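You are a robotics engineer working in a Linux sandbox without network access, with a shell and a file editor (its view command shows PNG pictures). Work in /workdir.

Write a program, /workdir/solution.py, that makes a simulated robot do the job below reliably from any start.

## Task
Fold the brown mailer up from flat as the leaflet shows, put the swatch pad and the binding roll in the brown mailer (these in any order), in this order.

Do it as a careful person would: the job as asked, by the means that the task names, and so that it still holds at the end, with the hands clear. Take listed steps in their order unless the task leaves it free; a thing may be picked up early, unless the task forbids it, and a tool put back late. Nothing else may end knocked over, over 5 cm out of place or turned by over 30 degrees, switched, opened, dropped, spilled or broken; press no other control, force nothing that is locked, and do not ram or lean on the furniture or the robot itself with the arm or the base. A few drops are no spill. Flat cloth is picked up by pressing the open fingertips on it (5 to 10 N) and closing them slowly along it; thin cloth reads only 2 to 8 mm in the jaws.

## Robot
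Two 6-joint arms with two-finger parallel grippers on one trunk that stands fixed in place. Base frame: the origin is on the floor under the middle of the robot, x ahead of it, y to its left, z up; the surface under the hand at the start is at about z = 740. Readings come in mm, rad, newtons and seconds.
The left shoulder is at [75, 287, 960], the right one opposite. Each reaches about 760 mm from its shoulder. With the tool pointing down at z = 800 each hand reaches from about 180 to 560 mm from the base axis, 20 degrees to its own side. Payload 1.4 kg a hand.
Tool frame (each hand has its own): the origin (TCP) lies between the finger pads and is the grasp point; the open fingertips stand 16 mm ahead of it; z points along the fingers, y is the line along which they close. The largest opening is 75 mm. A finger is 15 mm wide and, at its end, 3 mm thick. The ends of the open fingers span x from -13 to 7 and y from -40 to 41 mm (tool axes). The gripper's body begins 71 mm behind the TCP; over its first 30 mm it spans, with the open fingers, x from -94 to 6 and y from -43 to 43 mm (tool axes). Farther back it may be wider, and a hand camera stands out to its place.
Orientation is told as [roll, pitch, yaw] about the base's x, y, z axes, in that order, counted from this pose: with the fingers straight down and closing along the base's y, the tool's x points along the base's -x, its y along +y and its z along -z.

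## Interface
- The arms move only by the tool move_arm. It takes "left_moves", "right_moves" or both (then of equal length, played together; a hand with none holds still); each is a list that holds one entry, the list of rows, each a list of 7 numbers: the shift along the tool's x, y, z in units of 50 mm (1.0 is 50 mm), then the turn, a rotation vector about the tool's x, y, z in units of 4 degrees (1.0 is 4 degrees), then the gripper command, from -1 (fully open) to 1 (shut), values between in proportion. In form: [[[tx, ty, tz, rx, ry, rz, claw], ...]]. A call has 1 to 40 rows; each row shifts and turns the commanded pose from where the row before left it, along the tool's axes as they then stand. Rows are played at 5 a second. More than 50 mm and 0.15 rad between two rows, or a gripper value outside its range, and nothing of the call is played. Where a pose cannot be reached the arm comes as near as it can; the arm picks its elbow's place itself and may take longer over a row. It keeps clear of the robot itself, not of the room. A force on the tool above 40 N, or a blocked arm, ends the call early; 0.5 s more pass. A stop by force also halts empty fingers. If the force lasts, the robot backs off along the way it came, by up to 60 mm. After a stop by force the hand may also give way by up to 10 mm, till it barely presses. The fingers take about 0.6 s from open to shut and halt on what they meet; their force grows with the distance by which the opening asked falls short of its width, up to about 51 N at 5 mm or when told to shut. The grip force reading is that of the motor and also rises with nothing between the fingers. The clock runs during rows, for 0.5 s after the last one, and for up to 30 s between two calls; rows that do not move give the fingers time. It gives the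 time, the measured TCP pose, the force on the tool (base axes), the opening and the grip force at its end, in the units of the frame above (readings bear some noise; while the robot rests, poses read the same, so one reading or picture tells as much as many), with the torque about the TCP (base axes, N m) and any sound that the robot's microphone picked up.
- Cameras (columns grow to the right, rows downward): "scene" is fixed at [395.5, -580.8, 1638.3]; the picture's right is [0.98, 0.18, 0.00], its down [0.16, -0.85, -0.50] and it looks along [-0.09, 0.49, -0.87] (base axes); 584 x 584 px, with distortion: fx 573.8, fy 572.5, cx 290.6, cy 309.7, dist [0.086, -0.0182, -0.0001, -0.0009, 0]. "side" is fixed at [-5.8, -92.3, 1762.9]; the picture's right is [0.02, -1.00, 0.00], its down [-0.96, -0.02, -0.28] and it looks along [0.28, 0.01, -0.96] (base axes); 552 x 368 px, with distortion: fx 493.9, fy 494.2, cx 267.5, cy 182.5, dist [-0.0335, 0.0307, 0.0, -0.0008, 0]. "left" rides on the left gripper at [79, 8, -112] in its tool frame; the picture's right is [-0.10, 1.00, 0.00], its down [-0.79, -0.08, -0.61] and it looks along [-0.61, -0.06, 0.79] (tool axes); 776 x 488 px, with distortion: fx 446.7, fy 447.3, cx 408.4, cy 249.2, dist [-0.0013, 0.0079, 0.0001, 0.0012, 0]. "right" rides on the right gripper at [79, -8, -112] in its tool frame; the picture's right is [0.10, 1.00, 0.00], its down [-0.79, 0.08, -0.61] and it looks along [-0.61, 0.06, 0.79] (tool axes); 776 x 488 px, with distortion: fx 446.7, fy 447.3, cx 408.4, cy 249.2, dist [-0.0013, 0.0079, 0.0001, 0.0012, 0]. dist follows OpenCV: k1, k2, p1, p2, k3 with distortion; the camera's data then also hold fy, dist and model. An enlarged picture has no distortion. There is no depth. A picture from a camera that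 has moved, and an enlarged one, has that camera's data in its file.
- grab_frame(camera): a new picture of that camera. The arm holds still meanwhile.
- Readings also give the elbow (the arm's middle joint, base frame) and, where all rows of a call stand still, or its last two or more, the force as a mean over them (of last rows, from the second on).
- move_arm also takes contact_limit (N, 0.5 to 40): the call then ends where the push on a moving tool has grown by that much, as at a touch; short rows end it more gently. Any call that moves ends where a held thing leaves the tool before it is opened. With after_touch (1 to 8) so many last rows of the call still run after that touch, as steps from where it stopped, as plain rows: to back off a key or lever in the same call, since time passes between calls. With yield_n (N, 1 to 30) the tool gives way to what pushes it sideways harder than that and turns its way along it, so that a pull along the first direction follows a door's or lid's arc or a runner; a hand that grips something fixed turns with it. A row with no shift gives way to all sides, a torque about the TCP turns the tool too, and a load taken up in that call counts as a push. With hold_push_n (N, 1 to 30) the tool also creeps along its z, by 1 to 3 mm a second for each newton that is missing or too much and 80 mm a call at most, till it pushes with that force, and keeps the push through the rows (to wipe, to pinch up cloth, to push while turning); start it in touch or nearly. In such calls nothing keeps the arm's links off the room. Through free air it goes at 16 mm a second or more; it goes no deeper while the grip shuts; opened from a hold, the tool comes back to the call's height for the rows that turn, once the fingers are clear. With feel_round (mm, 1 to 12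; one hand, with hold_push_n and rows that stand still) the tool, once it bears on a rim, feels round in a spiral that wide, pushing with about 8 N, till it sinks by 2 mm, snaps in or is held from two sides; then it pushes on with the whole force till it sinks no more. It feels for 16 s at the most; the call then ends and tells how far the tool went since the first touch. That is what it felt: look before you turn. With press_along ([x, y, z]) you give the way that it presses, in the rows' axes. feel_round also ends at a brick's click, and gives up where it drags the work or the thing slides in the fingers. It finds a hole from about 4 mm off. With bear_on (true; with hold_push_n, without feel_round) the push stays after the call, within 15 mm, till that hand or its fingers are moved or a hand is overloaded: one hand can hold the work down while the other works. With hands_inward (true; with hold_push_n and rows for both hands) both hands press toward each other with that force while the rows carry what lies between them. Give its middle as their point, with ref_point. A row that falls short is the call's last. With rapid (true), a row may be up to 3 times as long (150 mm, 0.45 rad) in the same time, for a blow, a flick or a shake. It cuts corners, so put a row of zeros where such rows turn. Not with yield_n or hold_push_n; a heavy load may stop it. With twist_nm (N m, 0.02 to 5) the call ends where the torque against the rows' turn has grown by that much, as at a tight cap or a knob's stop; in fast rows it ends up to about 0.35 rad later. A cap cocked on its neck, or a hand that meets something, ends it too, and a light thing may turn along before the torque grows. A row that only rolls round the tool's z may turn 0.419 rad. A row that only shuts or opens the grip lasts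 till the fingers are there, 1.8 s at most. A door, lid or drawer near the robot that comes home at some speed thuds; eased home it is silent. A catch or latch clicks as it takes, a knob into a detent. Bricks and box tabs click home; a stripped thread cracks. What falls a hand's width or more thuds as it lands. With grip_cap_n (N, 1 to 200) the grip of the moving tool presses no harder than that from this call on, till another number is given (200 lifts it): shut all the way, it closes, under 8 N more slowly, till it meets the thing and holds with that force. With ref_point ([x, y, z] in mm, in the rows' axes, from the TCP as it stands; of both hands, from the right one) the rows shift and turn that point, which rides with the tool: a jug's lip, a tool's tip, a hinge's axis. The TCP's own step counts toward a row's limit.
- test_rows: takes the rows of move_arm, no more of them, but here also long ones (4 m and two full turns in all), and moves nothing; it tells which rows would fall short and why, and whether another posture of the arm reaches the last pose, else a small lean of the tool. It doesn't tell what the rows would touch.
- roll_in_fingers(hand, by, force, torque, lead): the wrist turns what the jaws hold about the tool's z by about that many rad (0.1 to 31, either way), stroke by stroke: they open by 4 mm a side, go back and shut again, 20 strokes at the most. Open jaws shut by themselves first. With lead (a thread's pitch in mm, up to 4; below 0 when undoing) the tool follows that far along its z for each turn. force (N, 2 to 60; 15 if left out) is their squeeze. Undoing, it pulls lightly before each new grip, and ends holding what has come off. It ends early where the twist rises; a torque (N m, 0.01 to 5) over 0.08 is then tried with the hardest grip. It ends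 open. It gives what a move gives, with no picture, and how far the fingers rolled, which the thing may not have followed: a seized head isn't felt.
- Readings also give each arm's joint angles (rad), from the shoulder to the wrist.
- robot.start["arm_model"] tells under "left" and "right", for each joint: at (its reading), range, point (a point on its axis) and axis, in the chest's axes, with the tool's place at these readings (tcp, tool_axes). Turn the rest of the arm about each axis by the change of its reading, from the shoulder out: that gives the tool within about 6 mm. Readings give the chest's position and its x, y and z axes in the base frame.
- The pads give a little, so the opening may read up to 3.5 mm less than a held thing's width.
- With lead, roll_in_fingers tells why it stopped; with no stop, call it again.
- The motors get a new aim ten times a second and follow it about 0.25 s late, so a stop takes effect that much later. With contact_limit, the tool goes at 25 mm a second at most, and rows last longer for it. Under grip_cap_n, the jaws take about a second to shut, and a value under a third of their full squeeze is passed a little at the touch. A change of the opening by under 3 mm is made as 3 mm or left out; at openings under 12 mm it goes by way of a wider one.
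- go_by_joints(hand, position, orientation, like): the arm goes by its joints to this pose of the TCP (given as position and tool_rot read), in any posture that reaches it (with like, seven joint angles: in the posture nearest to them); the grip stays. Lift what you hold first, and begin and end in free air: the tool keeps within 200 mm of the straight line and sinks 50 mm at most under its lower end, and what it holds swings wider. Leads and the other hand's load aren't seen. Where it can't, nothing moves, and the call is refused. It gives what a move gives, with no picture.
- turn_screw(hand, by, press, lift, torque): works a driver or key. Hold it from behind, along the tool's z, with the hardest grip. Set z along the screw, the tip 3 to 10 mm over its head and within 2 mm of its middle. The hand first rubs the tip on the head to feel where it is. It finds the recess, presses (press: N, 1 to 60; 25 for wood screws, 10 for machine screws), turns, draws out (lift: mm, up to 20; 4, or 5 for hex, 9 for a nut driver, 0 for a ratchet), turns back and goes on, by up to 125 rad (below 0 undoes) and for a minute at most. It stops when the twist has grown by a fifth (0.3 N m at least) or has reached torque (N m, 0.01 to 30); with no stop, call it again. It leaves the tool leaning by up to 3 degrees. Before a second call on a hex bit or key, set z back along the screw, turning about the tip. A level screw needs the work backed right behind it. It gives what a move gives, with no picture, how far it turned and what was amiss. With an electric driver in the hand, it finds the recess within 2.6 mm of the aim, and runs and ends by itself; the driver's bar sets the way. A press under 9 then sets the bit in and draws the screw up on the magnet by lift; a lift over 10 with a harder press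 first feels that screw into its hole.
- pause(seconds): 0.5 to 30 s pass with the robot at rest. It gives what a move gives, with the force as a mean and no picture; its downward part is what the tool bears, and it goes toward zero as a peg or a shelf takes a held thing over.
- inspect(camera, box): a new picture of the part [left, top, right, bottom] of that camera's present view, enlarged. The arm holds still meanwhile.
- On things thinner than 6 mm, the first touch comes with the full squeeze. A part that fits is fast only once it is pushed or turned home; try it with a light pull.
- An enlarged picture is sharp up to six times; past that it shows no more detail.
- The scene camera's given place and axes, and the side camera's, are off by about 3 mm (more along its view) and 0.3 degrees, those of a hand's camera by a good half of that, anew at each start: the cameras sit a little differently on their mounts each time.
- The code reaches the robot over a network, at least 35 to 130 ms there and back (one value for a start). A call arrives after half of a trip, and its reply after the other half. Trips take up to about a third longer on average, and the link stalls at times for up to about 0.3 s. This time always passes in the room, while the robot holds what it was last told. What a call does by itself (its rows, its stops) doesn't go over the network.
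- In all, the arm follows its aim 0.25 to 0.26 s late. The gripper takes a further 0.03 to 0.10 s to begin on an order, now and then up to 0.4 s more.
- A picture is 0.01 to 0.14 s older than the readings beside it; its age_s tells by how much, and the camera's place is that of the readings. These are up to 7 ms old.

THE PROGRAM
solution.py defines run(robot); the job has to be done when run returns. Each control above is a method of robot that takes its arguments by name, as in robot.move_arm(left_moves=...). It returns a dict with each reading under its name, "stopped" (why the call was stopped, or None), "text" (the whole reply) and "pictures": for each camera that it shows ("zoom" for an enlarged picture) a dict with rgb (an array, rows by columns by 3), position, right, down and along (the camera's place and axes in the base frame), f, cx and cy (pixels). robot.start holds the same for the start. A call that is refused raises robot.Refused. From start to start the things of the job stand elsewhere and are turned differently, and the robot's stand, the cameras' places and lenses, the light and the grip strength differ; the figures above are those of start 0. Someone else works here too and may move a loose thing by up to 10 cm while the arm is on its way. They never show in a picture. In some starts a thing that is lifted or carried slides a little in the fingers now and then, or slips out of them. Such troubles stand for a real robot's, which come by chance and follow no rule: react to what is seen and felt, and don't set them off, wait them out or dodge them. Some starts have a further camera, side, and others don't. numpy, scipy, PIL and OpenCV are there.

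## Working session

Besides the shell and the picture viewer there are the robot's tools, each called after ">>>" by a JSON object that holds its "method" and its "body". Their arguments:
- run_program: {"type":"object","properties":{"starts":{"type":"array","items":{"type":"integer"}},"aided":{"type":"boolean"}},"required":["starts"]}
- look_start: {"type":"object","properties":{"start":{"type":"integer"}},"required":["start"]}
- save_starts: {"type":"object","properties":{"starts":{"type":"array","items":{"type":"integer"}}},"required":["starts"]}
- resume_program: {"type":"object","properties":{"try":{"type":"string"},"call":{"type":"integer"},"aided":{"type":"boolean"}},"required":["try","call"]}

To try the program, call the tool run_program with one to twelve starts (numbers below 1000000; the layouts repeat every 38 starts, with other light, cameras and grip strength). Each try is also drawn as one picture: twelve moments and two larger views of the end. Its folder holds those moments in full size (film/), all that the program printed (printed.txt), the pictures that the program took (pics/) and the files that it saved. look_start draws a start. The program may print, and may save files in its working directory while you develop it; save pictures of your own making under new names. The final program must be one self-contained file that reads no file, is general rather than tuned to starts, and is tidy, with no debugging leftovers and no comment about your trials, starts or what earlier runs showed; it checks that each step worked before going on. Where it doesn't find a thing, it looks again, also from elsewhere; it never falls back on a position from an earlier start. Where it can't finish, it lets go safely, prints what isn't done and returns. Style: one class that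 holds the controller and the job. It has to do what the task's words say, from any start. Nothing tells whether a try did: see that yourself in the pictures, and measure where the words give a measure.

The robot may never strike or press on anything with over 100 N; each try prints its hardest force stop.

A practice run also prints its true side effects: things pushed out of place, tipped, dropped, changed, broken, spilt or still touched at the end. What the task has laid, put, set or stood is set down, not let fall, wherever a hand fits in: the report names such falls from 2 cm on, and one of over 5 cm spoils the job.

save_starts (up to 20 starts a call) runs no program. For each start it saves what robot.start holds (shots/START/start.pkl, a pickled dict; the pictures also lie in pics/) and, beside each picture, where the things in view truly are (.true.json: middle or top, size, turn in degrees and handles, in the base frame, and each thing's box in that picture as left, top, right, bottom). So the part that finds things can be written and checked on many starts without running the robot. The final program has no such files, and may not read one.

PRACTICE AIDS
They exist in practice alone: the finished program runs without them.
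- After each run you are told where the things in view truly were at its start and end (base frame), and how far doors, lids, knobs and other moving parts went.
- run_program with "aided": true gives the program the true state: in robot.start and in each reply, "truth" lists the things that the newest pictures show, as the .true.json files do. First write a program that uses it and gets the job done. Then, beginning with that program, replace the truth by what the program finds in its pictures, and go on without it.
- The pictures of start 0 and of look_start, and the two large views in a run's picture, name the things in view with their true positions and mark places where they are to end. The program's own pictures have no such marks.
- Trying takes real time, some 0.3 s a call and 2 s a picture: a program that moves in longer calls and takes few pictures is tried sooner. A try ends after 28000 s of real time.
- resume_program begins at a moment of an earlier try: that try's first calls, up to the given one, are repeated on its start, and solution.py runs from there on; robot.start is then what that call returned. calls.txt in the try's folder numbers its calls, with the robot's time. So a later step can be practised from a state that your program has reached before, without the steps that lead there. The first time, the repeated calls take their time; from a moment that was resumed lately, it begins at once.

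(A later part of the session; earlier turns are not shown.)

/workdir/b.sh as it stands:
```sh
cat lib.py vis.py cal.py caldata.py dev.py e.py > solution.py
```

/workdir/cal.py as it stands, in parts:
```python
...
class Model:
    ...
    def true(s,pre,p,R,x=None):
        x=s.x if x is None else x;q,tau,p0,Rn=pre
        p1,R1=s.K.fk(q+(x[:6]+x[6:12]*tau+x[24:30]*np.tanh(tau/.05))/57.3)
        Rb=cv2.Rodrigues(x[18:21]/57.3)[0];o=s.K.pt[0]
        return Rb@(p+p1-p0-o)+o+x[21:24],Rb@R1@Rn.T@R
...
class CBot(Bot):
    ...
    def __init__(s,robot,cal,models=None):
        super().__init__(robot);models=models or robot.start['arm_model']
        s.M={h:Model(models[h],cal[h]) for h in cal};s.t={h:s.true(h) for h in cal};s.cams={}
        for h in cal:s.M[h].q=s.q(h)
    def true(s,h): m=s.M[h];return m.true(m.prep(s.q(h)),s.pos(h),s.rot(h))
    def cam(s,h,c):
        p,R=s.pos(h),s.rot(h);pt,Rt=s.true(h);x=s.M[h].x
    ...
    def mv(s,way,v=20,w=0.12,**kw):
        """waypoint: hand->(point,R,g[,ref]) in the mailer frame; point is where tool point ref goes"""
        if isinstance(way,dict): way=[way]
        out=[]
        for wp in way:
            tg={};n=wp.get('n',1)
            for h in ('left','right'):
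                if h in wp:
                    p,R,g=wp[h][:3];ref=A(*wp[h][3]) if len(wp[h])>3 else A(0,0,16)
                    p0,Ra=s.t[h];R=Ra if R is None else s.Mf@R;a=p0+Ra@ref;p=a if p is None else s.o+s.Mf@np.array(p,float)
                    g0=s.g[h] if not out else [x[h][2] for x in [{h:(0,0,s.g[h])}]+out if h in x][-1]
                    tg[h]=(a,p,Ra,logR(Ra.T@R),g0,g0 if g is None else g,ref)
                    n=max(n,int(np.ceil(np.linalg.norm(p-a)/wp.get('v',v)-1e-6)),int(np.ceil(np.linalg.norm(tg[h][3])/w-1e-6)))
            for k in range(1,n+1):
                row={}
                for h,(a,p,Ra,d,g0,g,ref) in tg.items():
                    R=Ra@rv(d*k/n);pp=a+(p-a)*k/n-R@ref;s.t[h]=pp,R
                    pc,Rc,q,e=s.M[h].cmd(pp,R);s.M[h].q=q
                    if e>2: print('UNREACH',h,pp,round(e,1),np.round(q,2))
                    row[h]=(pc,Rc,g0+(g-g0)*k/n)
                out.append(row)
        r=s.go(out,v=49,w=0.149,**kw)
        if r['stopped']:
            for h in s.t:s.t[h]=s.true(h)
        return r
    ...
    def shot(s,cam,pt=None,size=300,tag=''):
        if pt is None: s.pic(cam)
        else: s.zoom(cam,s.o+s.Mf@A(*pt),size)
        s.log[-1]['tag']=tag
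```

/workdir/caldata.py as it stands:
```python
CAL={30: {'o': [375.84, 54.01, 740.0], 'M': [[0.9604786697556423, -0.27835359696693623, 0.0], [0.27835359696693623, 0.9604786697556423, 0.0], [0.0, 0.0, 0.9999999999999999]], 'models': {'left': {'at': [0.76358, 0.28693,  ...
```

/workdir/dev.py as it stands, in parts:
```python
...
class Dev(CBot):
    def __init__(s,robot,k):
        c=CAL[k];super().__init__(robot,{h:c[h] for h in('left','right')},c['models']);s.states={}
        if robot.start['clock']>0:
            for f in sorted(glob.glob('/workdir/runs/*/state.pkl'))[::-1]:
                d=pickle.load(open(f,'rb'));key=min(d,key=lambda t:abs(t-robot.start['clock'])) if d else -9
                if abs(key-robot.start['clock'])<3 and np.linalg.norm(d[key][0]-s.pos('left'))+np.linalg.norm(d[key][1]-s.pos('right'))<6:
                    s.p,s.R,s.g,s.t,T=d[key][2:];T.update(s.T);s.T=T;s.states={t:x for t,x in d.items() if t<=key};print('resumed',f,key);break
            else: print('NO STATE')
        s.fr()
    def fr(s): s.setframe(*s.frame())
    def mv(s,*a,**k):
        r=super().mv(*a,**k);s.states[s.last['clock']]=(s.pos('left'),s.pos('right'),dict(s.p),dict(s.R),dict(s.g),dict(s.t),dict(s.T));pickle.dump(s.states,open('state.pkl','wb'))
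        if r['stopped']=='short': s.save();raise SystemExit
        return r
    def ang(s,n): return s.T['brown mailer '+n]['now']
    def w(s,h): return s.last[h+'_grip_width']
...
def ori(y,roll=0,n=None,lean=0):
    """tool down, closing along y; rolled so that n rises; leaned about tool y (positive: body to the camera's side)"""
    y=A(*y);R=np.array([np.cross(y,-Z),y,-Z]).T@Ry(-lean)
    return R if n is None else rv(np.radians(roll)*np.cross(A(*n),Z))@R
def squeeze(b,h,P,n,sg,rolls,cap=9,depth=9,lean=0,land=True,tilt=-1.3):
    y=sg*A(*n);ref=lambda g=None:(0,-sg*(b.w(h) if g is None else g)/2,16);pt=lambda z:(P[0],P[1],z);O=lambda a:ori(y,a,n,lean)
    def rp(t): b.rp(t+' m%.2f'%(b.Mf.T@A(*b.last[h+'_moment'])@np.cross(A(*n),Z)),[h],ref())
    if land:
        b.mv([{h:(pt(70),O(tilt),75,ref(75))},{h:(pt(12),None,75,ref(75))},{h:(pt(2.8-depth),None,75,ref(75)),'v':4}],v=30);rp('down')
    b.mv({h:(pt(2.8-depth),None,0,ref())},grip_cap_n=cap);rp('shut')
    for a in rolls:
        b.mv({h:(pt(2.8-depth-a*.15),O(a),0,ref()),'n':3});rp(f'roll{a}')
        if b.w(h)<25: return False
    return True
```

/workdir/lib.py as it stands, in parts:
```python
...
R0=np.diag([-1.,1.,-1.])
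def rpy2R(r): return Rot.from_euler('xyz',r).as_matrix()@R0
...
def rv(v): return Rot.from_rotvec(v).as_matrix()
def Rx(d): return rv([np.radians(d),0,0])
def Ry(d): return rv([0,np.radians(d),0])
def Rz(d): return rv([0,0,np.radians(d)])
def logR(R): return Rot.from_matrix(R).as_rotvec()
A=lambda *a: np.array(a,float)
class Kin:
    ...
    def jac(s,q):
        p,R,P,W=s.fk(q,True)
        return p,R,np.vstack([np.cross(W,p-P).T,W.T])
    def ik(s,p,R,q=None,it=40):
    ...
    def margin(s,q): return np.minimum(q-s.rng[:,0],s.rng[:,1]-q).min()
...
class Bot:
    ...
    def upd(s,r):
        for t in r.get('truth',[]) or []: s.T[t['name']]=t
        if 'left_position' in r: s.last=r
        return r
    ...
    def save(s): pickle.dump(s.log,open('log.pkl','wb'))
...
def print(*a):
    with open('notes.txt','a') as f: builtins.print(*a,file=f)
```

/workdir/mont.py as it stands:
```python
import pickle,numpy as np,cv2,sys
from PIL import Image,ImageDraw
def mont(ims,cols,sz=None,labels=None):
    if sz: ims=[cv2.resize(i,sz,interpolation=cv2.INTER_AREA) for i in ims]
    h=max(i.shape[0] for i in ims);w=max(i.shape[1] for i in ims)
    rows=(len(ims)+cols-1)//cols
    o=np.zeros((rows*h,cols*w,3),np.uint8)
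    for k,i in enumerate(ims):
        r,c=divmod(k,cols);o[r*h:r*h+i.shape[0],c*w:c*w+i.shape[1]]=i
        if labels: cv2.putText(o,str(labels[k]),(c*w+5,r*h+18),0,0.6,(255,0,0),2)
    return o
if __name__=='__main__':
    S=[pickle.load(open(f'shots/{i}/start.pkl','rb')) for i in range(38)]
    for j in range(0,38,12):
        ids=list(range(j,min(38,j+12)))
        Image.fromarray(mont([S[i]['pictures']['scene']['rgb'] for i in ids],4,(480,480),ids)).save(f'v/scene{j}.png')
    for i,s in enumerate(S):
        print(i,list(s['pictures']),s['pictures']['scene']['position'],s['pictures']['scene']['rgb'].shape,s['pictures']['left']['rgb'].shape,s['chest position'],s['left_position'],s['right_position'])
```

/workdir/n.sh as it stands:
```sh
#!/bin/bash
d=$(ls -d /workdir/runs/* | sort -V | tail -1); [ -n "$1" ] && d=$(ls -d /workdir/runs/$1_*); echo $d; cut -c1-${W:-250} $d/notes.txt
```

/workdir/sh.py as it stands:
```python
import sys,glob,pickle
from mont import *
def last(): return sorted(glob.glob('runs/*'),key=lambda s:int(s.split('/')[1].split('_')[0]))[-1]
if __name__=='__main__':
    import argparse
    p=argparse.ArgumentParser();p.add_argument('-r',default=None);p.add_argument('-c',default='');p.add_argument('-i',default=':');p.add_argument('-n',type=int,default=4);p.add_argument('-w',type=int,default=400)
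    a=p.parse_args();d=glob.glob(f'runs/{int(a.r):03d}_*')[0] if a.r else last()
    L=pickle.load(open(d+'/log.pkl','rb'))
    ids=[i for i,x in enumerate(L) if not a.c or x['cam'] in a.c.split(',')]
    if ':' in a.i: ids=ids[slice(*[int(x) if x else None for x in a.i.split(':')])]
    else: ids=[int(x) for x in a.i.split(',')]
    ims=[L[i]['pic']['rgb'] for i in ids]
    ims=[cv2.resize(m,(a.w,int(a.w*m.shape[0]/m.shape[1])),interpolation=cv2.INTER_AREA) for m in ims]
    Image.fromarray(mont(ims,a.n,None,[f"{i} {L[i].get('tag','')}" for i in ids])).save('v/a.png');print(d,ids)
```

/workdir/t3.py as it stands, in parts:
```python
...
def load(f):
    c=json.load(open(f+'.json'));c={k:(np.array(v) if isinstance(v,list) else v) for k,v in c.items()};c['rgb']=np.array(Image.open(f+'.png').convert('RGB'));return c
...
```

```bash
cd /workdir; W=300 ./n.sh; cat > t7.py <<'E'
exec(open('lib.py').read().split('import builtins')[0]);exec(open('caldata.py').read())
import glob
np.set_printoptions(precision=2)
D=pickle.load(open(glob.glob('runs/020*')[0]+'/D.pkl','rb'))
for H in ('left','right'):
  K=Kin(CAL[30]['models'][H]);X=[];Y=[]
  for h,p,R,r in D:
    if h!=H: continue
    q=np.array(r[h+'_joint angles'])[[0,1,3,4,5,6]];pp,RR,J=K.jac(q)
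    pm=np.array(r[h+'_position']);Rm=rpy2R(r[h+'_tool_rot'])
    qc,_=K.ik(p+pp-pm,R@Rm.T@RR,q);J[:3]/=1000
    tau=-J.T@np.r_[r[h+'_wrist_force'],r[h+'_moment']]
    X.append(qc-q);Y.append(tau)
    if H=='left':print(np.degrees(qc-q),tau)
  X=np.array(X);Y=np.array(Y)
  for j in range(6):
    a=np.polyfit(X[:,j],Y[:,j],1);print(H,j,a,np.std(np.polyval(a,X[:,j])-Y[:,j]))
E
python3 t7.py
```

```text
/workdir/runs/020_start30
[3] (0, 0, 8): l[-10.   50.1   8.4] F[-0.5  0.2  1.6] g0 f36 | M[376, 54, 741] y-74
[5] (0, 0, -3): l[-10.1  48.9   0.9] F[0.2 1.6 9.8] g0 f37 | M[376, 54, 741] y-74
[6] (0, 0, -10): l[-10.7  49.1  -0.4] F[ 3.7  2.7 22.4] g0 f37 | M[376, 54, 741] y-74
[7] (12, 0, -10): l[-8.3 50.5  0.1] F[-0.2  1.  17.2] g0 f37 | M[376, 54, 741] y-74
[8] (-12, 0, -10): l[-14.   50.1  -1.1] F[ 6.1  2.9 24.1] g0 f37 | M[376, 54, 741] y-74
[10] (0, 12, -10): l[-10.1  50.9  -0.5] F[ 1.5 -0.9 20.6] g0 f37 | M[376, 54, 741] y-74
[12] (0, -12, -10): l[-11.7  47.6  -0.2] F[ 3.   5.5 21.7] g0 f38 | M[376, 54, 741] y-74
[13] (0, 0, -10): l[-10.5  49.2  -0.1] F[ 1.9  0.2 19.4] g0 f37 | M[376, 54, 741] y-74
[14] (0, 0, -10): l[-11.2  49.3  -0.4] F[ 4.2  1.6 24. ] g0 f37 | M[376, 54, 741] y-74
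[15] (0, 0, -10): l[-10.9  49.5  -0.2] F[ 2.2  2.3 22.1] g0 f37 | M[376, 54, 741] y-74
[16] (0, 0, -10): l[-10.9  49.3  -0.4] F[ 3.   2.5 24.5] g0 f37 | M[376, 54, 741] y-74
[17] (0, 0, -10): l[-11.2  49.2  -0.5] F[ 2.6  2.4 23. ] g0 f36 | M[376, 54, 741] y-74
[18] (20, 0, -6): l[-6.9 50.7  0.8] F[-3.7  1.  12.3] g0 f37 | M[376, 54, 741] y-74
[19] (30, 0, -6): l[-0.7 52.   1.3] F[-4.6  0.5 10.5] g0 f36 | M[379, 56, 741] y-74
[20] (40, 0, -6): l[ 9.  53.   1.3] F[-4.1  1.  11.3] g0 f37 | M[386, 58, 741] y-74
[21] (40, 0, -1): l[16.9 52.8  2. ] F[ 0.8 -1.2  3.3] g0 f37 | M[389, 59, 741] y-74
[24] (0, 0, -1): l[ 0.  46.6  1.4] F[ 5.1 -0.1  8.7] g0 f36 | M[382, 54, 741] y-74
[25] (0, 0, 20): l[-9.5 51.  18.2] F[1.  0.1 0. ] g0 f37 | M[380, 54, 741] y-74
[32] (0, 0, 8): r[ -0.3 -59.9   9.6] F[-1.7 -0.5  1.2] g0 f41 | M[380, 54, 741] y-74
[33] (0, 0, -3): r[  0.2 -60.    0.9] F[0.2 0.5 6.7] g0 f40 | M[380, 54, 741] y-74
[34] (0, 0, -10): r[ -0.2 -60.   -0.4] F[ 1.3 -0.3 14.8] g0 f41 | M[380, 54, 741] y-74
[35] (12, 0, -10): r[  1.3 -61.5  -0.3] F[-4.1 -1.2 12.9] g0 f40 | M[380, 54, 741] y-74
[37] (-12, 0, -10): r[ -2.2 -58.2  -0.3] F[ 5.2 -1.1 16.3] g0 f41 | M[380, 54, 741] y-74
[38] (0, 12, -10): r[ -1.2 -57.4  -0.4] F[-0.3 -5.  12.7] g0 f40 | M[380, 54, 741] y-74
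[40] (0, -12, -10): r[  0.5 -63.   -0.4] F[ 2.   1.7 15.8] g0 f41 | M[380, 54, 741] y-74
[41] (0, 0, -10): r[ -0.9 -59.2  -0.1] F[ 2.5  0.  15.6] g0 f40 | M[380, 54, 741] y-74
[42] (0, 0, -10): r[ -0.5 -59.5  -0.6] F[-1.  -0.7 13.5] g0 f40 | M[380, 54, 741] y-74
[43] (0, 0, -10): r[ -0.3 -59.6  -0.3] F[-2.  -1.6 12. ] g0 f40 | M[380, 54, 741] y-74
[44] (0, 0, -10): r[ -1.  -59.4   0.1] F[ 3.5 -0.1 16.4] g0 f40 | M[380, 54, 741] y-74
[45] (0, 0, -10): r[ -0.5 -59.7  -0.2] F[-0.9 -0.9 13.5] g0 f40 | M[380, 54, 741] y-74
[47] (20, 0, -6): r[  4.2 -61.3   0.8] F[-4.8 -1.   7.4] g0 f41 | M[382, 54, 741] y-74
[48] (30, 0, -6): r[ 14.5 -61.8   0.9] F[-4.7 -0.6  2.9] g0 f40 | M[388, 55, 741] y-73
[49] (40, 0, -6): r[ 24.3 -62.1   0.4] F[-6.4 -1.   5.6] g0 f41 | M[393, 57, 741] y-73
[50] (40, 0, -1): r[ 30.  -61.4   1.3] F[-3.3 -1.1  2.9] g0 f40 | M[395, 57, 741] y-73
[52] (0, 0, -1): r[ 13.2 -57.7   1.7] F[5.2 1.  6.3] g0 f40 | M[386, 56, 741] y-73
[54] (0, 0, 20): r[  1.3 -62.4  18.3] F[ 1.7  1.2 -0.6] g0 f40 | M[385, 55, 741] y-74
[-0.01  0.1  -0.06 -0.01 -0.04 -0.11] [-0.09  0.42  0.05 -0.18  0.05  0.03]
[-0.11  0.51  0.2  -0.59  0.04 -0.1 ] [ 0.42  3.1   1.23 -0.5   0.13  0.06]
[-0.05  1.24  0.47 -1.78  0.24  0.07] [ 1.57  7.6   3.89 -0.53  0.01  0.14]
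[-0.08  1.04  0.33 -3.22  1.93 -0.22] [ 0.16  5.63  2.4  -0.8   0.52  0.02]
[ 0.33  1.33  0.54 -0.75 -1.13  0.58] [ 2.3   8.35  4.78 -0.13 -0.29  0.13]
[-0.12  1.15  0.56 -0.18  2.26 -0.22] [ 0.17  7.2   4.09 -0.07  0.75 -0.08]
[ 0.24  1.25  0.34 -3.43 -1.16  0.59] [ 2.03  6.88  2.69 -1.25 -0.31  0.28]
[ 0.13  1.27  0.39 -1.62  0.59  0.48] [ 0.53  6.71  3.46 -0.55  0.28  0.07]
[ 0.08  1.16  0.61 -2.07  0.62  0.37] [ 1.51  8.3   4.72 -0.08  0.32 -0.04]
[ 0.19  1.15  0.49 -1.85  0.72  0.29] [ 1.14  7.52  3.52 -0.8   0.3   0.05]
[ 0.2   1.23  0.52 -1.9   0.78  0.32] [ 1.37  8.13  4.19 -0.47  0.14  0.07]
[ 0.11  1.21  0.41 -1.75  0.69  0.28] [ 1.27  7.69  3.76 -0.67  0.24  0.04]
[-0.27  0.42  0.08 -3.46  2.91 -0.36] [-0.72  3.48  0.61 -1.27  0.76 -0.  ]
[-0.22  0.34  0.07 -4.26  3.43 -0.28] [-1.14  2.74  0.08 -1.43  0.93 -0.  ]
[-0.24  0.32  0.07 -4.49  3.14 -0.26] [-0.88  3.09  0.27 -1.46  0.83  0.03]
[-0.1  -0.08  0.18 -2.91  1.82 -0.19] [-0.06  1.39  1.02  0.14  0.21 -0.07]
[ 0.18  0.32  0.53  1.03 -1.1   0.21] [ 1.39  3.7   2.96  0.68 -0.29 -0.02]
[-0.02 -0.2  -0.09  0.23 -0.37 -0.  ] [ 0.29  0.11  0.24  0.15 -0.14  0.02]
left 0 [288.26   0.56] 0.4512115004273186
left 1 [297.86   1.14] 0.6594794869231662
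left 2 [419.46   0.15] 0.47186356777558003
left 3 [17.85  0.06] 0.32078839565001893
left 4 [14.86  0.02] 0.09766183825955163
left 5 [9.04 0.03] 0.06368945954891794
right 0 [278.95  -0.3 ] 0.31803846668719665
right 1 [224.29   1.21] 1.6863138009439853
right 2 [83.35  1.66] 1.6571365612610105
right 3 [23.54  0.08] 0.4594726919735535
right 4 [13.84 -0.01] 0.11261106944613183
right 5 [6.5  0.02] 0.06502290553189247
```

```bash
cd /workdir; sed -i "s/if H=='left':print/if H=='right':print/" t7.py; python3 t7.py | head -18
```

```text
left 0 [288.26   0.56] 0.4512115004273186
left 1 [297.86   1.14] 0.6594794869231662
left 2 [419.46   0.15] 0.47186356777558003
left 3 [17.85  0.06] 0.32078839565001893
left 4 [14.86  0.02] 0.09766183825955163
left 5 [9.04 0.03] 0.06368945954891794
[ 0.09  0.49 -0.57  0.3   0.25 -0.15] [-0.21  0.15 -0.36 -0.49  0.09  0.08]
[ 0.12  0.63 -0.29 -0.13  0.25 -0.12] [-0.15  2.95  1.48 -0.12  0.17 -0.01]
[ 0.12  1.06  0.24 -1.33  0.24 -0.19] [ 0.34  6.53  3.29 -0.27  0.12  0.03]
[ 0.02  1.11 -0.36 -2.9   0.88 -0.41] [-0.26  4.73  1.19 -1.52  0.27  0.  ]
[ 0.27  1.2   0.4   0.56 -0.07  0.25] [ 1.5   7.78  4.78  0.58 -0.21  0.01]
[ 0.41  1.05  0.16 -2.26 -1.39  0.78] [ 1.93  5.01  1.77 -1.02 -0.58  0.27]
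[-0.02  0.86  0.58 -0.71  2.46 -0.34] [-0.37  7.26  4.03  0.11  0.48 -0.06]
[ 0.08  1.06  0.3  -1.5   0.47 -0.21] [ 0.5   7.16  3.98  0.14  0.22 -0.06]
[ 0.1   1.25 -0.18 -0.93  0.42 -0.1 ] [ 0.09  5.54  2.24 -0.85  0.1   0.07]
[ 0.15  1.07  0.14 -1.21  0.44 -0.24] [ 0.28  4.74  1.6  -1.09  0.11  0.04]
[ 0.21  1.16  0.21 -1.47  0.84  0.1 ] [ 0.75  7.51  4.41  0.32  0.05 -0.03]
[ 0.01  1.58 -0.68 -0.55  0.13 -0.17] [ 0.22  5.51  2.29 -0.75  0.2   0.  ]
```

```bash
cd /workdir; python3 - <<'E'
s=open('cal.py').read()
s=s.replace("""        for h in cal:s.M[h].q=s.q(h)
""","""        for h in cal:s.M[h].q=s.q(h)
        s.f={h:np.zeros(3) for h in cal}
""")
s=s.replace("""                    tg[h]=(a,p,Ra,logR(Ra.T@R),g0,g0 if g is None else g,ref)
""","""                    f1=s.Mf@A(*wp[h][4]) if len(wp[h])>4 else np.zeros(3)
                    tg[h]=(a,p,Ra,logR(Ra.T@R),g0,g0 if g is None else g,ref,s.f[h],f1)
                    n=max(n,int(np.linalg.norm(f1-s.f[h])/12)+1)
""")
s=s.replace("for h,(a,p,Ra,d,g0,g,ref) in tg.items():","for h,(a,p,Ra,d,g0,g,ref,f0,f1) in tg.items():")
s=s.replace("""                    row[h]=(pc,Rc,g0+(g-g0)*k/n)
""","""                    f=s.f[h]=f0+(f1-f0)*k/n
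                    if f.any():
                        J=s.M[h].K.jac(q)[2];J[:3]/=1000
                        e=J@(J.T@np.r_[f,np.cross(R@ref,f)/1000]/KJ);pc=pc+1000*e[:3]+0.12*f;Rc=rv(e[3:])@Rc
                    row[h]=(pc,Rc,g0+(g-g0)*k/n)
""")
s=s.replace("            for h in s.t:s.t[h]=s.true(h)","            for h in s.t:s.t[h]=s.true(h);s.f[h]=np.zeros(3)")
s="KJ=A(300,330,400,17,15,9)\n"+s
open('cal.py','w').write(s)
s=open('dev.py').read()
s=s[:s.index('def squeeze')]
s=s.replace("s.p,s.R,s.g,s.t,T=d","s.p,s.R,s.g,s.t,s.f,T=d").replace("dict(s.t),dict(s.T)","dict(s.t),dict(s.f),dict(s.T)").replace("""                d=pickle.load(open(f,'rb'));key""","""                d=pickle.load(open(f,'rb'))
                if len(next(iter(d.values())))!=8: continue
                key""")
s+='''def squeeze(b,h,P,n,sg,rolls,cap=9,N=20,lat=0,lean=0,land=True,tilt=-1.8,span=69):
    n=A(*n);y=sg*n;ref=lambda g=None:(0,-sg*(b.w(h) if g is None else g)/2,16);pt=lambda z:(P[0],P[1],z);O=lambda a:ori(y,a,n,lean)
    def rp(t): b.rp(t+' m%.2f r%.1f'%(b.Mf.T@A(*b.last[h+'_moment'])@np.cross(n,Z),np.degrees(np.arcsin(sg*b.true(h)[1][2,1]))),[h],ref())
    if land:
        b.mv([{h:(pt(70),O(tilt),75,ref(75))},{h:(pt(12),None,75,ref(75))},{h:(pt(2.8),None,75,ref(75)),'v':4},{h:(pt(2.8),None,75,ref(75),-N*Z)}],v=30);rp('down')
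    b.mv({h:(pt(2.8),None,span-9,ref(span),-N*Z)},grip_cap_n=cap);rp('shut')
    for a in rolls:
        b.mv({h:(pt(2.8),O(a),span-9,ref(span),-N*Z-n*lat*min(1,max(a,0)/12)),'n':3});rp(f'roll{a}')
        if b.w(h)<span-8: return False
    return True
'''
open('dev.py','w').write(s)
E
cat > e.py <<'E'
def run(robot):
    b=Dev(robot,30);h='left';n=(-1,0,0);sg=-1;P=(-52,45);y=(1,0,0);D=(0,0,-25)
    try:
        squeeze(b,h,P,n,sg,(3,10,17,24,30,35),cap=21,N=30,lat=8)
        b.shot('left');ref=lambda g:(0,g/2,16)
        b.mv([{h:((*P,2.8),None,75,ref(75),D),'n':3},{h:((*P,2.8),ori(y,0,n),75,ref(75),D)}]);b.rp('back',[h],ref(75));b.shot('left')
        a=np.radians(b.ang('front wall'))
        squeeze(b,h,P,n,sg,(10,20,30,35),land=False,cap=18,N=30,lat=8,span=12+58*np.cos(a)-4);b.shot('left')
        b.mv([{h:((*P,2.8),None,68,ref(68),D),'n':3},{h:((*P,2.8),ori(y,0,n),68,ref(68),D)}]);b.rp('back',[h],ref(68));b.shot('left')
        if b.ang('front wall')<45: raise SystemExit
        for g in (45,35,25,15):
            b.mv({h:((*P,2.8),None,g,ref(g),D),'n':3},grip_cap_n=25);b.rp(f'g{g}',[h],ref(b.w(h)))
        b.mv({h:((-64,P[1],4),None,0,ref(0),(0,0,-3)),'n':4},grip_cap_n=200);b.rp('pinch',[h]);b.shot('left')
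        for a in (10,20,26):
            b.mv({h:((-64,P[1],4),ori(y,a,n),0,ref(0),(0,0,-5))});b.rp(f'over{a}',[h])
        b.mv({h:((-64,P[1],4),ori(y,0,n),0,ref(0))});b.rp('upright',[h])
        b.mv({h:((-64,P[1],7),None,40,ref(0)),'n':3});b.rp('open',[h])
        b.mv({h:((-64,P[1],110),None,40,ref(0))});b.rp('up',[h]);b.shot('left')
        b.upd(robot.pause(seconds=10));b.rp('wait',[h])
    except SystemExit: pass
    b.save()
E
sh b.sh
```

```text
(no output)
```

>>> {"method": "run_program", "body": {"starts": [30], "aided": true}}

```text
start 30: the program ran to its end; ended at 26 s after 19 calls; force stops 0; side effects: mailer is still touched; picture: runs/021_start30/film.png
truly, at the start (base frame, mm): brown mailer middle [376.0, 54.0, 741.0], turned -74.0 degrees; swatch pad middle [343.0, -251.0, 752.0], turned 157.0 degrees; brown mailer inside top [379.0, 55.0, 743.0], turned -74.0 degrees; binding roll middle [516.0, -200.0, 756.0], turned 172.0 degrees; brown mailer front wall middle [287.0, 28.0, 741.0], turned to 0.0 degrees (shut 90.0, open 0.0); brown mailer right front ear middle [323.0, -95.0, 741.0], turned to -0.0 degrees (shut 90.0, open 0.0); brown mailer right inner wall middle [430.0, -135.0, 741.0], turned to 0.0 degrees (shut 90.0, open 0.0); brown mailer right wall top middle [422.0, -104.0, 741.0], turned to 0.0 degrees (shut 90.0, open 0.0); brown mailer left front ear middle [252.0, 152.0, 741.0], turned to -0.0 degrees (shut 90.0, open 0.0); brown mailer right outer wall middle [413.0, -73.0, 741.0], turned to 0.0 degrees (shut 90.0, open 0.0); brown mailer left outer wall middle [339.0, 181.0, 741.0], turned to 0.0 degrees (shut 90.0, open 0.0); brown mailer left wall top middle [330.0, 212.0, 741.0], turned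 to 0.0 degrees (shut 90.0, open 0.0); brown mailer left inner wall middle [321.0, 243.0, 741.0], turned to 0.0 degrees (shut 90.0, open 0.0); brown mailer back wall middle [465.0, 80.0, 741.0], turned to -0.0 degrees (shut 90.0, open 0.0); tray middle [389.0, -435.0, 767.0], turned -90.0 degrees; brown mailer right back ear middle [500.0, -44.0, 741.0], turned to 0.0 degrees (shut 90.0, open 0.0)
truly, at the end (base frame, mm): brown mailer middle [375.0, 54.0, 742.0], turned -74.0 degrees; swatch pad middle [343.0, -251.0, 752.0], turned 157.0 degrees; brown mailer inside top [379.0, 55.0, 743.0], turned -74.0 degrees; binding roll middle [516.0, -200.0, 756.0], turned 172.0 degrees; brown mailer front wall middle [288.0, 29.0, 753.0], turned to 24.0 degrees (shut 90.0, open 0.0); brown mailer left front ear middle [254.0, 153.0, 753.0], turned to 0.0 degrees (shut 90.0, open 0.0); brown mailer left outer wall middle [338.0, 181.0, 742.0], turned to 0.4 degrees (shut 90.0, open 0.0); brown mailer left wall top middle [329.0, 212.0, 742.0], turned to -0.0 degrees (shut 90.0, open 0.0); brown mailer right front ear middle [325.0, -94.0, 753.0], turned to -0.0 degrees (shut 90.0, open 0.0); brown mailer left inner wall middle [321.0, 243.0, 742.0], turned to -0.0 degrees (shut 90.0, open 0.0); brown mailer back wall middle [465.0, 80.0, 742.0], turned to -0.0 degrees (shut 90.0, open 0.0); brown mailer right outer wall middle [412.0, -73.0, 742.0], turned to 0.1 degrees (shut 90.0, open 0.0); brown mailer left back ear middle [428.0, 203.0, 742.0], turned to 0.0 degrees (shut 90.0, open 0.0); brown mailer right wall top middle [421.0, -104.0, 742.0], turned to -0.0 degrees (shut 90.0, open 0.0); brown mailer right inner wall middle [430.0, -135.0, 742.0], turned to -0.0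 degrees (shut 90.0, open 0.0); brown mailer right back ear middle [499.0, -44.0, 742.0], turned to 0.0 degrees (shut 90.0, open 0.0)
truly, parts that move: brown mailer front wall turns from 90 (shut) to 0 (open) degrees: 0 at the start, 0 to 54.8 on the way, 24 at the end; brown mailer right front ear turns from 90 (shut) to 0 (open) degrees: -0 at the start, -0 to -0 on the way, -0 at the end; brown mailer right inner wall turns from 90 (shut) to 0 (open) degrees: 0 at the start, 0 to 0 on the way, -0 at the end; brown mailer right wall top turns from 90 (shut) to 0 (open) degrees: 0 at the start, 0 to 0 on the way, -0 at the end; brown mailer left front ear turns from 90 (shut) to 0 (open) degrees: -0 at the start, -0 to -0 on the way, 0 at the end; brown mailer right outer wall turns from 90 (shut) to 0 (open) degrees: 0 at the start, 0 to 0.1 on the way, 0.1 at the end; brown mailer left outer wall turns from 90 (shut) to 0 (open) degrees: 0 at the start, 0 to 0.4 on the way, 0.4 at the end; brown mailer left wall top turns from 90 (shut) to 0 (open) degrees: 0 at the start, 0 to 0 on the way, -0 at the end
```

```bash
cd /workdir; W=300 ./n.sh; python3 sh.py -n 3 -w 500
```

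```text
/workdir/runs/021_start30
[5] down m-1.19 r-0.9: l[-55.2  48.1  -2.9] F[-1.  -0.1 28.1] g75 f0 | M[376, 54, 741] y-74
[6] shut m-1.16 r-1.2: l[-55.5  48.7  -2.8] F[-3.6 -1.3 30.2] g69 f20 | M[375, 54, 741] y-74
[7] roll3 m-1.19 r3.3: l[-54.3  48.1  -1.9] F[-5.  -2.2 29.8] g69 f19 | M[375, 54, 741] y-74 F=6
[9] roll10 m-1.11 r9.9: l[-51.1  47.4  -1.1] F[-5.8 -2.2 31.3] g69 f22 | M[375, 54, 741] y-74 F=14.9
[10] roll17 m-1.10 r16.5: l[-50.5  47.2  -3.2] F[-7.3 -1.8 33.3] g68 f17 | M[375, 54, 741] y-74 F=23.1
[11] roll24 m-0.98 r24.1: l[-54.1  46.7  -3.2] F[-6.7 -2.3 33.3] g63 f12 | M[375, 54, 741] y-74 F=30.9
[12] roll30 m-0.88 r29.9: l[-54.6  47.3  -4.9] F[-4.3 -2.6 35.2] g63 f9 | M[375, 54, 741] y-74 F=37.3
[14] roll35 m-0.76 r34.8: l[-54.5  47.1  -5.2] F[-2.4 -2.9 35.4] g62 f6 | M[375, 54, 741] y-74 F=42.8
[16] back: l[-58.9  47.4  -1.4] F[-3.3 -2.1 27.4] g75 f0 | M[375, 54, 741] y-74 F=16.4
[18] shut m-0.95 r1.8: l[-59.8  49.2  -3.3] F[-1.8 -2.1 30.8] g63 f16 | M[375, 54, 741] y-74 F=16.4
[20] roll10 m-0.91 r10.8: l[-55.4  47.4  -2.5] F[-7.6 -2.6 33.3] g62 f15 | M[375, 54, 741] y-74 F=28
[21] roll20 m-0.85 r20.7: l[-54.5  47.2  -3.8] F[-7.1 -2.3 34.1] g61 f15 | M[375, 54, 741] y-74 F=39.8
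[23] roll30 m-0.76 r30.9: l[-56.4  47.5  -5. ] F[-3.8 -3.3 34.4] g58 f10 | M[375, 54, 741] y-74 F=50.6
[24] roll35 m-0.73 r35.4: l[-57.5  47.1  -5.1] F[-3.6 -3.4 34.9] g56 f7 | M[375, 54, 741] y-74 F=54.8
[26] back: l[-62.1  48.   -1.9] F[-3.1 -2.5 30.7] g68 f0 | M[375, 54, 742] y-74 F=24
runs/021_start30 [0, 1, 2, 3]
```

```bash
cd /workdir; cat > e.py <<'E'
def run(robot):
    b=Dev(robot,30);h='left';n=(-1,0,0);y=(1,0,0);ref=(0,-37.5,16);V=50
    try:
        b.mv([{h:((-62,45,2.8),None,68,(0,34,16))},{h:((-62,45,90),None,68,(0,34,16))}]);b.fr()
        RH=ori((0,1,0),35,(0,1,0))
        b.mv([{'right':((35,-150,150),RH,0),h:((-130,V,70),ori(y,-15,n),75,ref)},{'right':((35,-80,20),None,0),h:((-122,V,6),None,75,ref)},{'right':((35,-80,2.8),None,0),'v':5},{'right':((35,-80,2.8),None,0,(0,0,16),(0,0,-20))}],v=30);b.rp('hold')
        def W(a,F=4):
            t=np.radians(a);e=A(-np.cos(t),0,np.sin(t));nn=A(np.sin(t),0,np.cos(t));H=A(-64,V,1.4)
            p=H+58*e-1.4*nn-19*A(-.3,0,.95) if a<72 else H+39*e-1.4*nn
            return {h:(p,None,75,ref,F*nn)}
        b.mv([W(24,0)]);b.rp('touch',[h],ref);lo=24
        for top in (70,90,110,130,150,165):
            b.mv([W(a) for a in np.arange(lo+6,top,8)]+[W(top)],v=10);b.rp(f'to{top}',[h],ref)
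            if top in(90,165):b.shot('left')
            lo=top*.5-12
            b.mv([W(a,0) for a in np.arange(top-8,lo,-10)]+[W(lo,0)],v=12);b.rp(f'back',[h],ref)
        b.upd(robot.pause(seconds=20));b.rp('wait');b.shot('left')
    except SystemExit: pass
    b.save()
E
sh b.sh; tail -3 runs/021*/calls.txt
```

```text
17 23.9 s grab_frame
18 26.4 s move_arm
19 26.4 s grab_frame
```

>>> {"method": "resume_program", "body": {"try": "021_start30", "call": 19, "aided": true}}

```text
start 30: the program ran to its end; ended at 84 s after 19 calls; force stops 0; side effects: mailer is still touched; picture: runs/022_start30/film.png
truly, at the start (base frame, mm): brown mailer middle [376.0, 54.0, 741.0], turned -74.0 degrees; swatch pad middle [343.0, -251.0, 752.0], turned 157.0 degrees; brown mailer inside top [379.0, 55.0, 743.0], turned -74.0 degrees; binding roll middle [516.0, -200.0, 756.0], turned 172.0 degrees; brown mailer front wall middle [287.0, 28.0, 741.0], turned to 0.0 degrees (shut 90.0, open 0.0); brown mailer right front ear middle [323.0, -95.0, 741.0], turned to -0.0 degrees (shut 90.0, open 0.0); brown mailer right inner wall middle [430.0, -135.0, 741.0], turned to 0.0 degrees (shut 90.0, open 0.0); brown mailer right wall top middle [422.0, -104.0, 741.0], turned to 0.0 degrees (shut 90.0, open 0.0); brown mailer left front ear middle [252.0, 152.0, 741.0], turned to -0.0 degrees (shut 90.0, open 0.0); brown mailer right outer wall middle [413.0, -73.0, 741.0], turned to 0.0 degrees (shut 90.0, open 0.0); brown mailer left outer wall middle [339.0, 181.0, 741.0], turned to 0.0 degrees (shut 90.0, open 0.0); brown mailer left wall top middle [330.0, 212.0, 741.0], turned to 0.0 degrees (shut 90.0, open 0.0); brown mailer left inner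 wall middle [321.0, 243.0, 741.0], turned to 0.0 degrees (shut 90.0, open 0.0); brown mailer back wall middle [465.0, 80.0, 741.0], turned to -0.0 degrees (shut 90.0, open 0.0); tray middle [389.0, -435.0, 767.0], turned -90.0 degrees; brown mailer right back ear middle [500.0, -44.0, 741.0], turned to 0.0 degrees (shut 90.0, open 0.0)
truly, at the end (base frame, mm): brown mailer middle [400.0, 71.0, 741.0], turned -89.0 degrees; swatch pad middle [343.0, -251.0, 752.0], turned 157.0 degrees; brown mailer inside top [404.0, 71.0, 743.0], turned -89.0 degrees; binding roll middle [516.0, -200.0, 756.0], turned 172.0 degrees; brown mailer front wall middle [311.0, 69.0, 755.0], turned to 28.8 degrees (shut 90.0, open 0.0); brown mailer right outer wall middle [402.0, -62.0, 742.0], turned to 0.3 degrees (shut 90.0, open 0.0); brown mailer right back ear middle [494.0, -56.0, 742.0], turned to 0.3 degrees (shut 90.0, open 0.0); brown mailer right wall top middle [403.0, -94.0, 742.0], turned to -0.0 degrees (shut 90.0, open 0.0); brown mailer back wall middle [493.0, 73.0, 741.0], turned to 0.0 degrees (shut 90.0, open 0.0); brown mailer right inner wall middle [404.0, -126.0, 742.0], turned to -0.0 degrees (shut 90.0, open 0.0); brown mailer left front ear middle [309.0, 198.0, 755.0], turned to 0.0 degrees (shut 90.0, open 0.0); brown mailer right front ear middle [314.0, -59.0, 755.0], turned to -0.0 degrees (shut 90.0, open 0.0); brown mailer left outer wall middle [398.0, 203.0, 742.0], turned to 0.0 degrees (shut 90.0, open 0.0); brown mailer right lid wing middle [588.0, -39.0, 742.0], turned to 0.2 degrees (shut 90.0, open 0.0); brown mailer lid middle [585.0, 74.0, 742.0], turned to -0.0 degrees (shut 90.0, open 0.0); brown mailer left wall top middle [397.0,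 236.0, 742.0], turned to -0.0 degrees (shut 90.0, open 0.0)
truly, parts that move: brown mailer front wall turns from 90 (shut) to 0 (open) degrees: 0 at the start, 0 to 59 on the way, 28.8 at the end; brown mailer right front ear turns from 90 (shut) to 0 (open) degrees: -0 at the start, -0 to -0 on the way, -0 at the end; brown mailer right inner wall turns from 90 (shut) to 0 (open) degrees: 0 at the start, 0 to 0 on the way, -0 at the end; brown mailer right wall top turns from 90 (shut) to 0 (open) degrees: 0 at the start, 0 to 0 on the way, -0 at the end; brown mailer left front ear turns from 90 (shut) to 0 (open) degrees: -0 at the start, -0 to -0 on the way, 0 at the end; brown mailer right outer wall turns from 90 (shut) to 0 (open) degrees: 0 at the start, 0 to 0.3 on the way, 0.3 at the end; brown mailer left outer wall turns from 90 (shut) to 0 (open) degrees: 0 at the start, 0 to 0.4 on the way, 0 at the end; brown mailer left wall top turns from 90 (shut) to 0 (open) degrees: 0 at the start, 0 to 0 on the way, -0 at the end
```

```bash
cd /workdir; W=300 ./n.sh; python3 sh.py -n 3 -w 500
```

```text
/workdir/runs/022_start30
resumed /workdir/runs/021_start30/state.pkl 26.4
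[33] hold: l[-86.1  49.4  16.1] F[-0.6 -0.7  0.8] g74 f0 | r[ 32.9 -80.7  -1.8] F[ 1.6 -1.  22.9] g0 f37 | M[375, 54, 741] y-74 F=24
[34] touch: l[-112.4   50.5    5.1] F[-1.6  0.8  0.6] g74 f0 | M[375, 54, 741] y-74 F=24
[36] to70: l[-78.9  58.3  37.3] F[-3.4  1.2 -3.5] g74 f2 | M[381, 60, 742] y-78 F=58.9
[37] back: l[-112.9   49.6    5. ] F[0.8 0.8 2. ] g74 f0 | M[381, 60, 741] y-78 F=27.2
[40] to90: l[-67.7  57.7  39.8] F[-5.3  2.6  1.1] g74 f2 | M[390, 66, 741] y-83 F=59
[42] back: l[-107.9   49.    13.8] F[1.  0.6 0.3] g74 f0 | M[390, 66, 741] y-83 F=29.1
[44] to110: l[-63.5  59.   39.1] F[-6.6  3.6  3.5] g74 f3 | M[400, 71, 741] y-89 F=48.4
[46] back: l[-100.6   49.2   21.4] F[-0.4  1.9  0.6] g74 f0 | M[400, 71, 741] y-89 F=28.8
[49] to130: l[-30.9  46.8  32.2] F[0.  0.7 1.4] g74 f0 | M[400, 71, 741] y-89 F=28.8
[52] back: l[-93.7  49.9  28. ] F[-0.6 -1.2 -0.4] g74 f0 | M[400, 71, 741] y-89 F=28.8
[55] to150: l[-25.6  48.2  21. ] F[-1.1  2.1  1.5] g74 f0 | M[400, 71, 741] y-89 F=28.8
[57] back: l[-85.5  49.6  33.7] F[0.3 1.2 0.1] g74 f0 | M[400, 71, 741] y-89 F=28.8
[61] to165: l[-24.   48.9  11. ] F[-0.9  2.1  1. ] g74 f0 | M[400, 71, 741] y-89 F=28.8
[64] back: l[-80.   49.9  36.8] F[-0.2  0.8  0.5] g74 f0 | M[400, 71, 741] y-89 F=28.8
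[84] wait: l[-43.7  49.7  46.6] F[-1.   0.8  0. ] g74 f0 | r[ 38.7 -76.5  -1.7] F[ 1.6 -0.8 20.1] g0 f38 | M[400, 71, 741] y-89 F=28.8
runs/022_start30 [0, 1, 2]
```

```bash
cd /workdir; cat > t8.py <<'E'
exec(open('lib.py').read().split('import builtins')[0]);exec(open('caldata.py').read())
K=Kin(CAL[30]['models']['left'])
def ok(r,z,t,side=0,yaw=0):
    R=Ry(-t)@Rx(side)@Rz(yaw)@R0;p=A(60+r,300,740+z)-R@A(0,0,16)
    best=9e9
    for q0 in (A(0,1,1.2,.9,1.57,0),A(0,.4,2,.5,1.57,0)):
        q,e=K.ik(p,R,q0,60);best=min(best,e if K.margin(q)>0.03 or q[2]<0.1 and K.margin(q)>=0 else 99)
    return best<1
for z in (3,60,120):
  for t in (-55,-50,-45,-40,-35,-30,-15,0,15,30,45,60):
    rs=[r for r in range(100,760,10) if ok(r,z,t)]
    print('z',z,'tilt out',t,(rs[0],rs[-1]) if rs else None, end=' | ')
    rs=[r for r in range(100,760,10) if ok(r,z,t,0,180)] if 0 else []
  print()
for s in (30,45,60):
  for yaw in (0,90,-90):
    rs=[r for r in range(100,760,10) if ok(r,3,0,s,yaw)];print('side',s,'yaw',yaw,(rs[0],rs[-1]) if rs else None,end=' | ')
print()
for t in (-50,-45,-40,-35,0,30):
    rs=[r for r in range(100,760,10) if ok(r,3,t,0,90)];print('yaw90 t',t,(rs[0],rs[-1]) if rs else None,end=' | ')
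E
python3 t8.py
```

```text
z 3 tilt out -55 (100, 210) | z 3 tilt out -50 (100, 240) | z 3 tilt out -45 (100, 260) | z 3 tilt out -40 (100, 290) | z 3 tilt out -35 (100, 310) | z 3 tilt out -30 (100, 340) | z 3 tilt out -15 (100, 420) | z 3 tilt out 0 (100, 490) | z 3 tilt out 15 (130, 550) | z 3 tilt out 30 (200, 620) | z 3 tilt out 45 (270, 680) | z 3 tilt out 60 (350, 730) | 
z 60 tilt out -55 (100, 190) | z 60 tilt out -50 (100, 210) | z 60 tilt out -45 (100, 240) | z 60 tilt out -40 (100, 260) | z 60 tilt out -35 (100, 290) | z 60 tilt out -30 (100, 320) | z 60 tilt out -15 (100, 400) | z 60 tilt out 0 (100, 480) | z 60 tilt out 15 (100, 550) | z 60 tilt out 30 (150, 620) | z 60 tilt out 45 (250, 680) | z 60 tilt out 60 (320, 730) | 
z 120 tilt out -55 (100, 140) | z 120 tilt out -50 (100, 160) | z 120 tilt out -45 (100, 190) | z 120 tilt out -40 (100, 210) | z 120 tilt out -35 (100, 240) | z 120 tilt out -30 (100, 270) | z 120 tilt out -15 (100, 370) | z 120 tilt out 0 (100, 460) | z 120 tilt out 15 (100, 530) | z 120 tilt out 30 (100, 600) | z 120 tilt out 45 (150, 670) | z 120 tilt out 60 (290, 730) | 
side 30 yaw 0 (100, 470) | side 30 yaw 90 (130, 520) | side 30 yaw -90 (100, 510) | side 45 yaw 0 (100, 450) | side 45 yaw 90 (290, 510) | side 45 yaw -90 (100, 480) | side 60 yaw 0 (100, 410) | side 60 yaw 90 None | side 60 yaw -90 (100, 440) | 
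yaw90 t -50 (100, 250) | yaw90 t -45 (100, 280) | yaw90 t -40 (100, 310) | yaw90 t -35 (100, 340) | yaw90 t 0 (100, 530) | yaw90 t 30 (240, 660) | 
```

```bash
cd /workdir; sed -i 's/(35,-80,/(20,-15,/g; s/(35,-150,150)/(20,-100,150)/; s/ori((0,1,0),35,(0,1,0))/ori((0,1,0),45,(0,1,0))/; s/(0,0,-20))/(0,0,-26))/; s/V=50/V=80/' e.py; sh b.sh
```

```text
(no output)
```

>>> {"method": "resume_program", "body": {"try": "021_start30", "call": 19, "aided": true}}

```text
start 30: the program ran to its end; ended at 30 s after 2 calls; force stops 1, the hardest at 40 N; side effects: mailer is still touched; picture: runs/023_start30/film.png
truly, at the start (base frame, mm): brown mailer middle [376.0, 54.0, 741.0], turned -74.0 degrees; swatch pad middle [343.0, -251.0, 752.0], turned 157.0 degrees; brown mailer inside top [379.0, 55.0, 743.0], turned -74.0 degrees; binding roll middle [516.0, -200.0, 756.0], turned 172.0 degrees; brown mailer front wall middle [287.0, 28.0, 741.0], turned to 0.0 degrees (shut 90.0, open 0.0); brown mailer right front ear middle [323.0, -95.0, 741.0], turned to -0.0 degrees (shut 90.0, open 0.0); brown mailer right inner wall middle [430.0, -135.0, 741.0], turned to 0.0 degrees (shut 90.0, open 0.0); brown mailer right wall top middle [422.0, -104.0, 741.0], turned to 0.0 degrees (shut 90.0, open 0.0); brown mailer left front ear middle [252.0, 152.0, 741.0], turned to -0.0 degrees (shut 90.0, open 0.0); brown mailer right outer wall middle [413.0, -73.0, 741.0], turned to 0.0 degrees (shut 90.0, open 0.0); brown mailer left outer wall middle [339.0, 181.0, 741.0], turned to 0.0 degrees (shut 90.0, open 0.0); brown mailer left wall top middle [330.0, 212.0, 741.0], turned to 0.0 degrees (shut 90.0, open 0.0); brown mailer left inner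 wall middle [321.0, 243.0, 741.0], turned to 0.0 degrees (shut 90.0, open 0.0); brown mailer back wall middle [465.0, 80.0, 741.0], turned to -0.0 degrees (shut 90.0, open 0.0); tray middle [389.0, -435.0, 767.0], turned -90.0 degrees; brown mailer right back ear middle [500.0, -44.0, 741.0], turned to 0.0 degrees (shut 90.0, open 0.0)
truly, at the end (base frame, mm): brown mailer middle [374.0, 54.0, 742.0], turned -74.0 degrees; swatch pad middle [343.0, -251.0, 752.0], turned 157.0 degrees; brown mailer inside top [377.0, 55.0, 743.0], turned -74.0 degrees; binding roll middle [516.0, -200.0, 756.0], turned 172.0 degrees; brown mailer front wall middle [287.0, 29.0, 753.0], turned to 24.0 degrees (shut 90.0, open 0.0); brown mailer left front ear middle [252.0, 152.0, 753.0], turned to 0.0 degrees (shut 90.0, open 0.0); brown mailer left outer wall middle [337.0, 181.0, 742.0], turned to 0.4 degrees (shut 90.0, open 0.0); brown mailer left wall top middle [328.0, 212.0, 742.0], turned to -0.0 degrees (shut 90.0, open 0.0); brown mailer right front ear middle [324.0, -94.0, 753.0], turned to -0.0 degrees (shut 90.0, open 0.0); brown mailer left inner wall middle [319.0, 243.0, 742.0], turned to -0.0 degrees (shut 90.0, open 0.0); brown mailer back wall middle [463.0, 80.0, 742.0], turned to -0.0 degrees (shut 90.0, open 0.0); brown mailer right outer wall middle [410.0, -73.0, 742.0], turned to 0.1 degrees (shut 90.0, open 0.0); brown mailer left back ear middle [426.0, 203.0, 742.0], turned to 0.0 degrees (shut 90.0, open 0.0); brown mailer right wall top middle [419.0, -105.0, 742.0], turned to -0.0 degrees (shut 90.0, open 0.0); brown mailer right back ear middle [497.0, -44.0, 742.0], turned to 0.0 degrees (shut 90.0, open 0.0); brown mailer right inner wall middle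 [428.0, -135.0, 742.0], turned to -0.0 degrees (shut 90.0, open 0.0)
truly, parts that move: brown mailer front wall turns from 90 (shut) to 0 (open) degrees: 0 at the start, 0 to 24 on the way, 24 at the end; brown mailer right front ear turns from 90 (shut) to 0 (open) degrees: -0 at the start, -0 to -0 on the way, -0 at the end; brown mailer right inner wall turns from 90 (shut) to 0 (open) degrees: 0 at the start, 0 to 0 on the way, -0 at the end; brown mailer right wall top turns from 90 (shut) to 0 (open) degrees: 0 at the start, 0 to 0 on the way, -0 at the end; brown mailer left front ear turns from 90 (shut) to 0 (open) degrees: -0 at the start, -0 to -0 on the way, 0 at the end; brown mailer right outer wall turns from 90 (shut) to 0 (open) degrees: 0 at the start, 0 to 0.2 on the way, 0.1 at the end; brown mailer left outer wall turns from 90 (shut) to 0 (open) degrees: 0 at the start, 0 to 0.5 on the way, 0.4 at the end; brown mailer left wall top turns from 90 (shut) to 0 (open) degrees: 0 at the start, 0 to 0 on the way, -0 at the end
```

```bash
cd /workdir; W=300 ./n.sh; python3 sh.py -n 3 -w 500
```

```text
/workdir/runs/023_start30
resumed /workdir/runs/022_start30/state.pkl 26.4
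STOPPED stopped in row 3 (left hand): the force on the tool passed its limit at 40 N (the readings are from after the stop); the commanded pose is now the measured one
SHORT right row 2 (row 2: joint 4 at its end (1 is at the shoulder); short by 11.0 mm and 0.017 rad)Traceback (most recent call last):
  File "/workdir/sh.py", line 14, in <module>
    Image.fromarray(mont(ims,a.n,None,[f"{i} {L[i].get('tag','')}" for i in ids])).save('v/a.png');print(d,ids)
                    ~~~~^^^^^^^^^^^^^^^^^^^^^^^^^^^^^^^^^^^^^^^^^^^^^^^^^^^^^^^^^
  File "/workdir/mont.py", line 5, in mont
    h=max(i.shape[0] for i in ims);w=max(i.shape[1] for i in ims)
ValueError: max() iterable argument is empty
```

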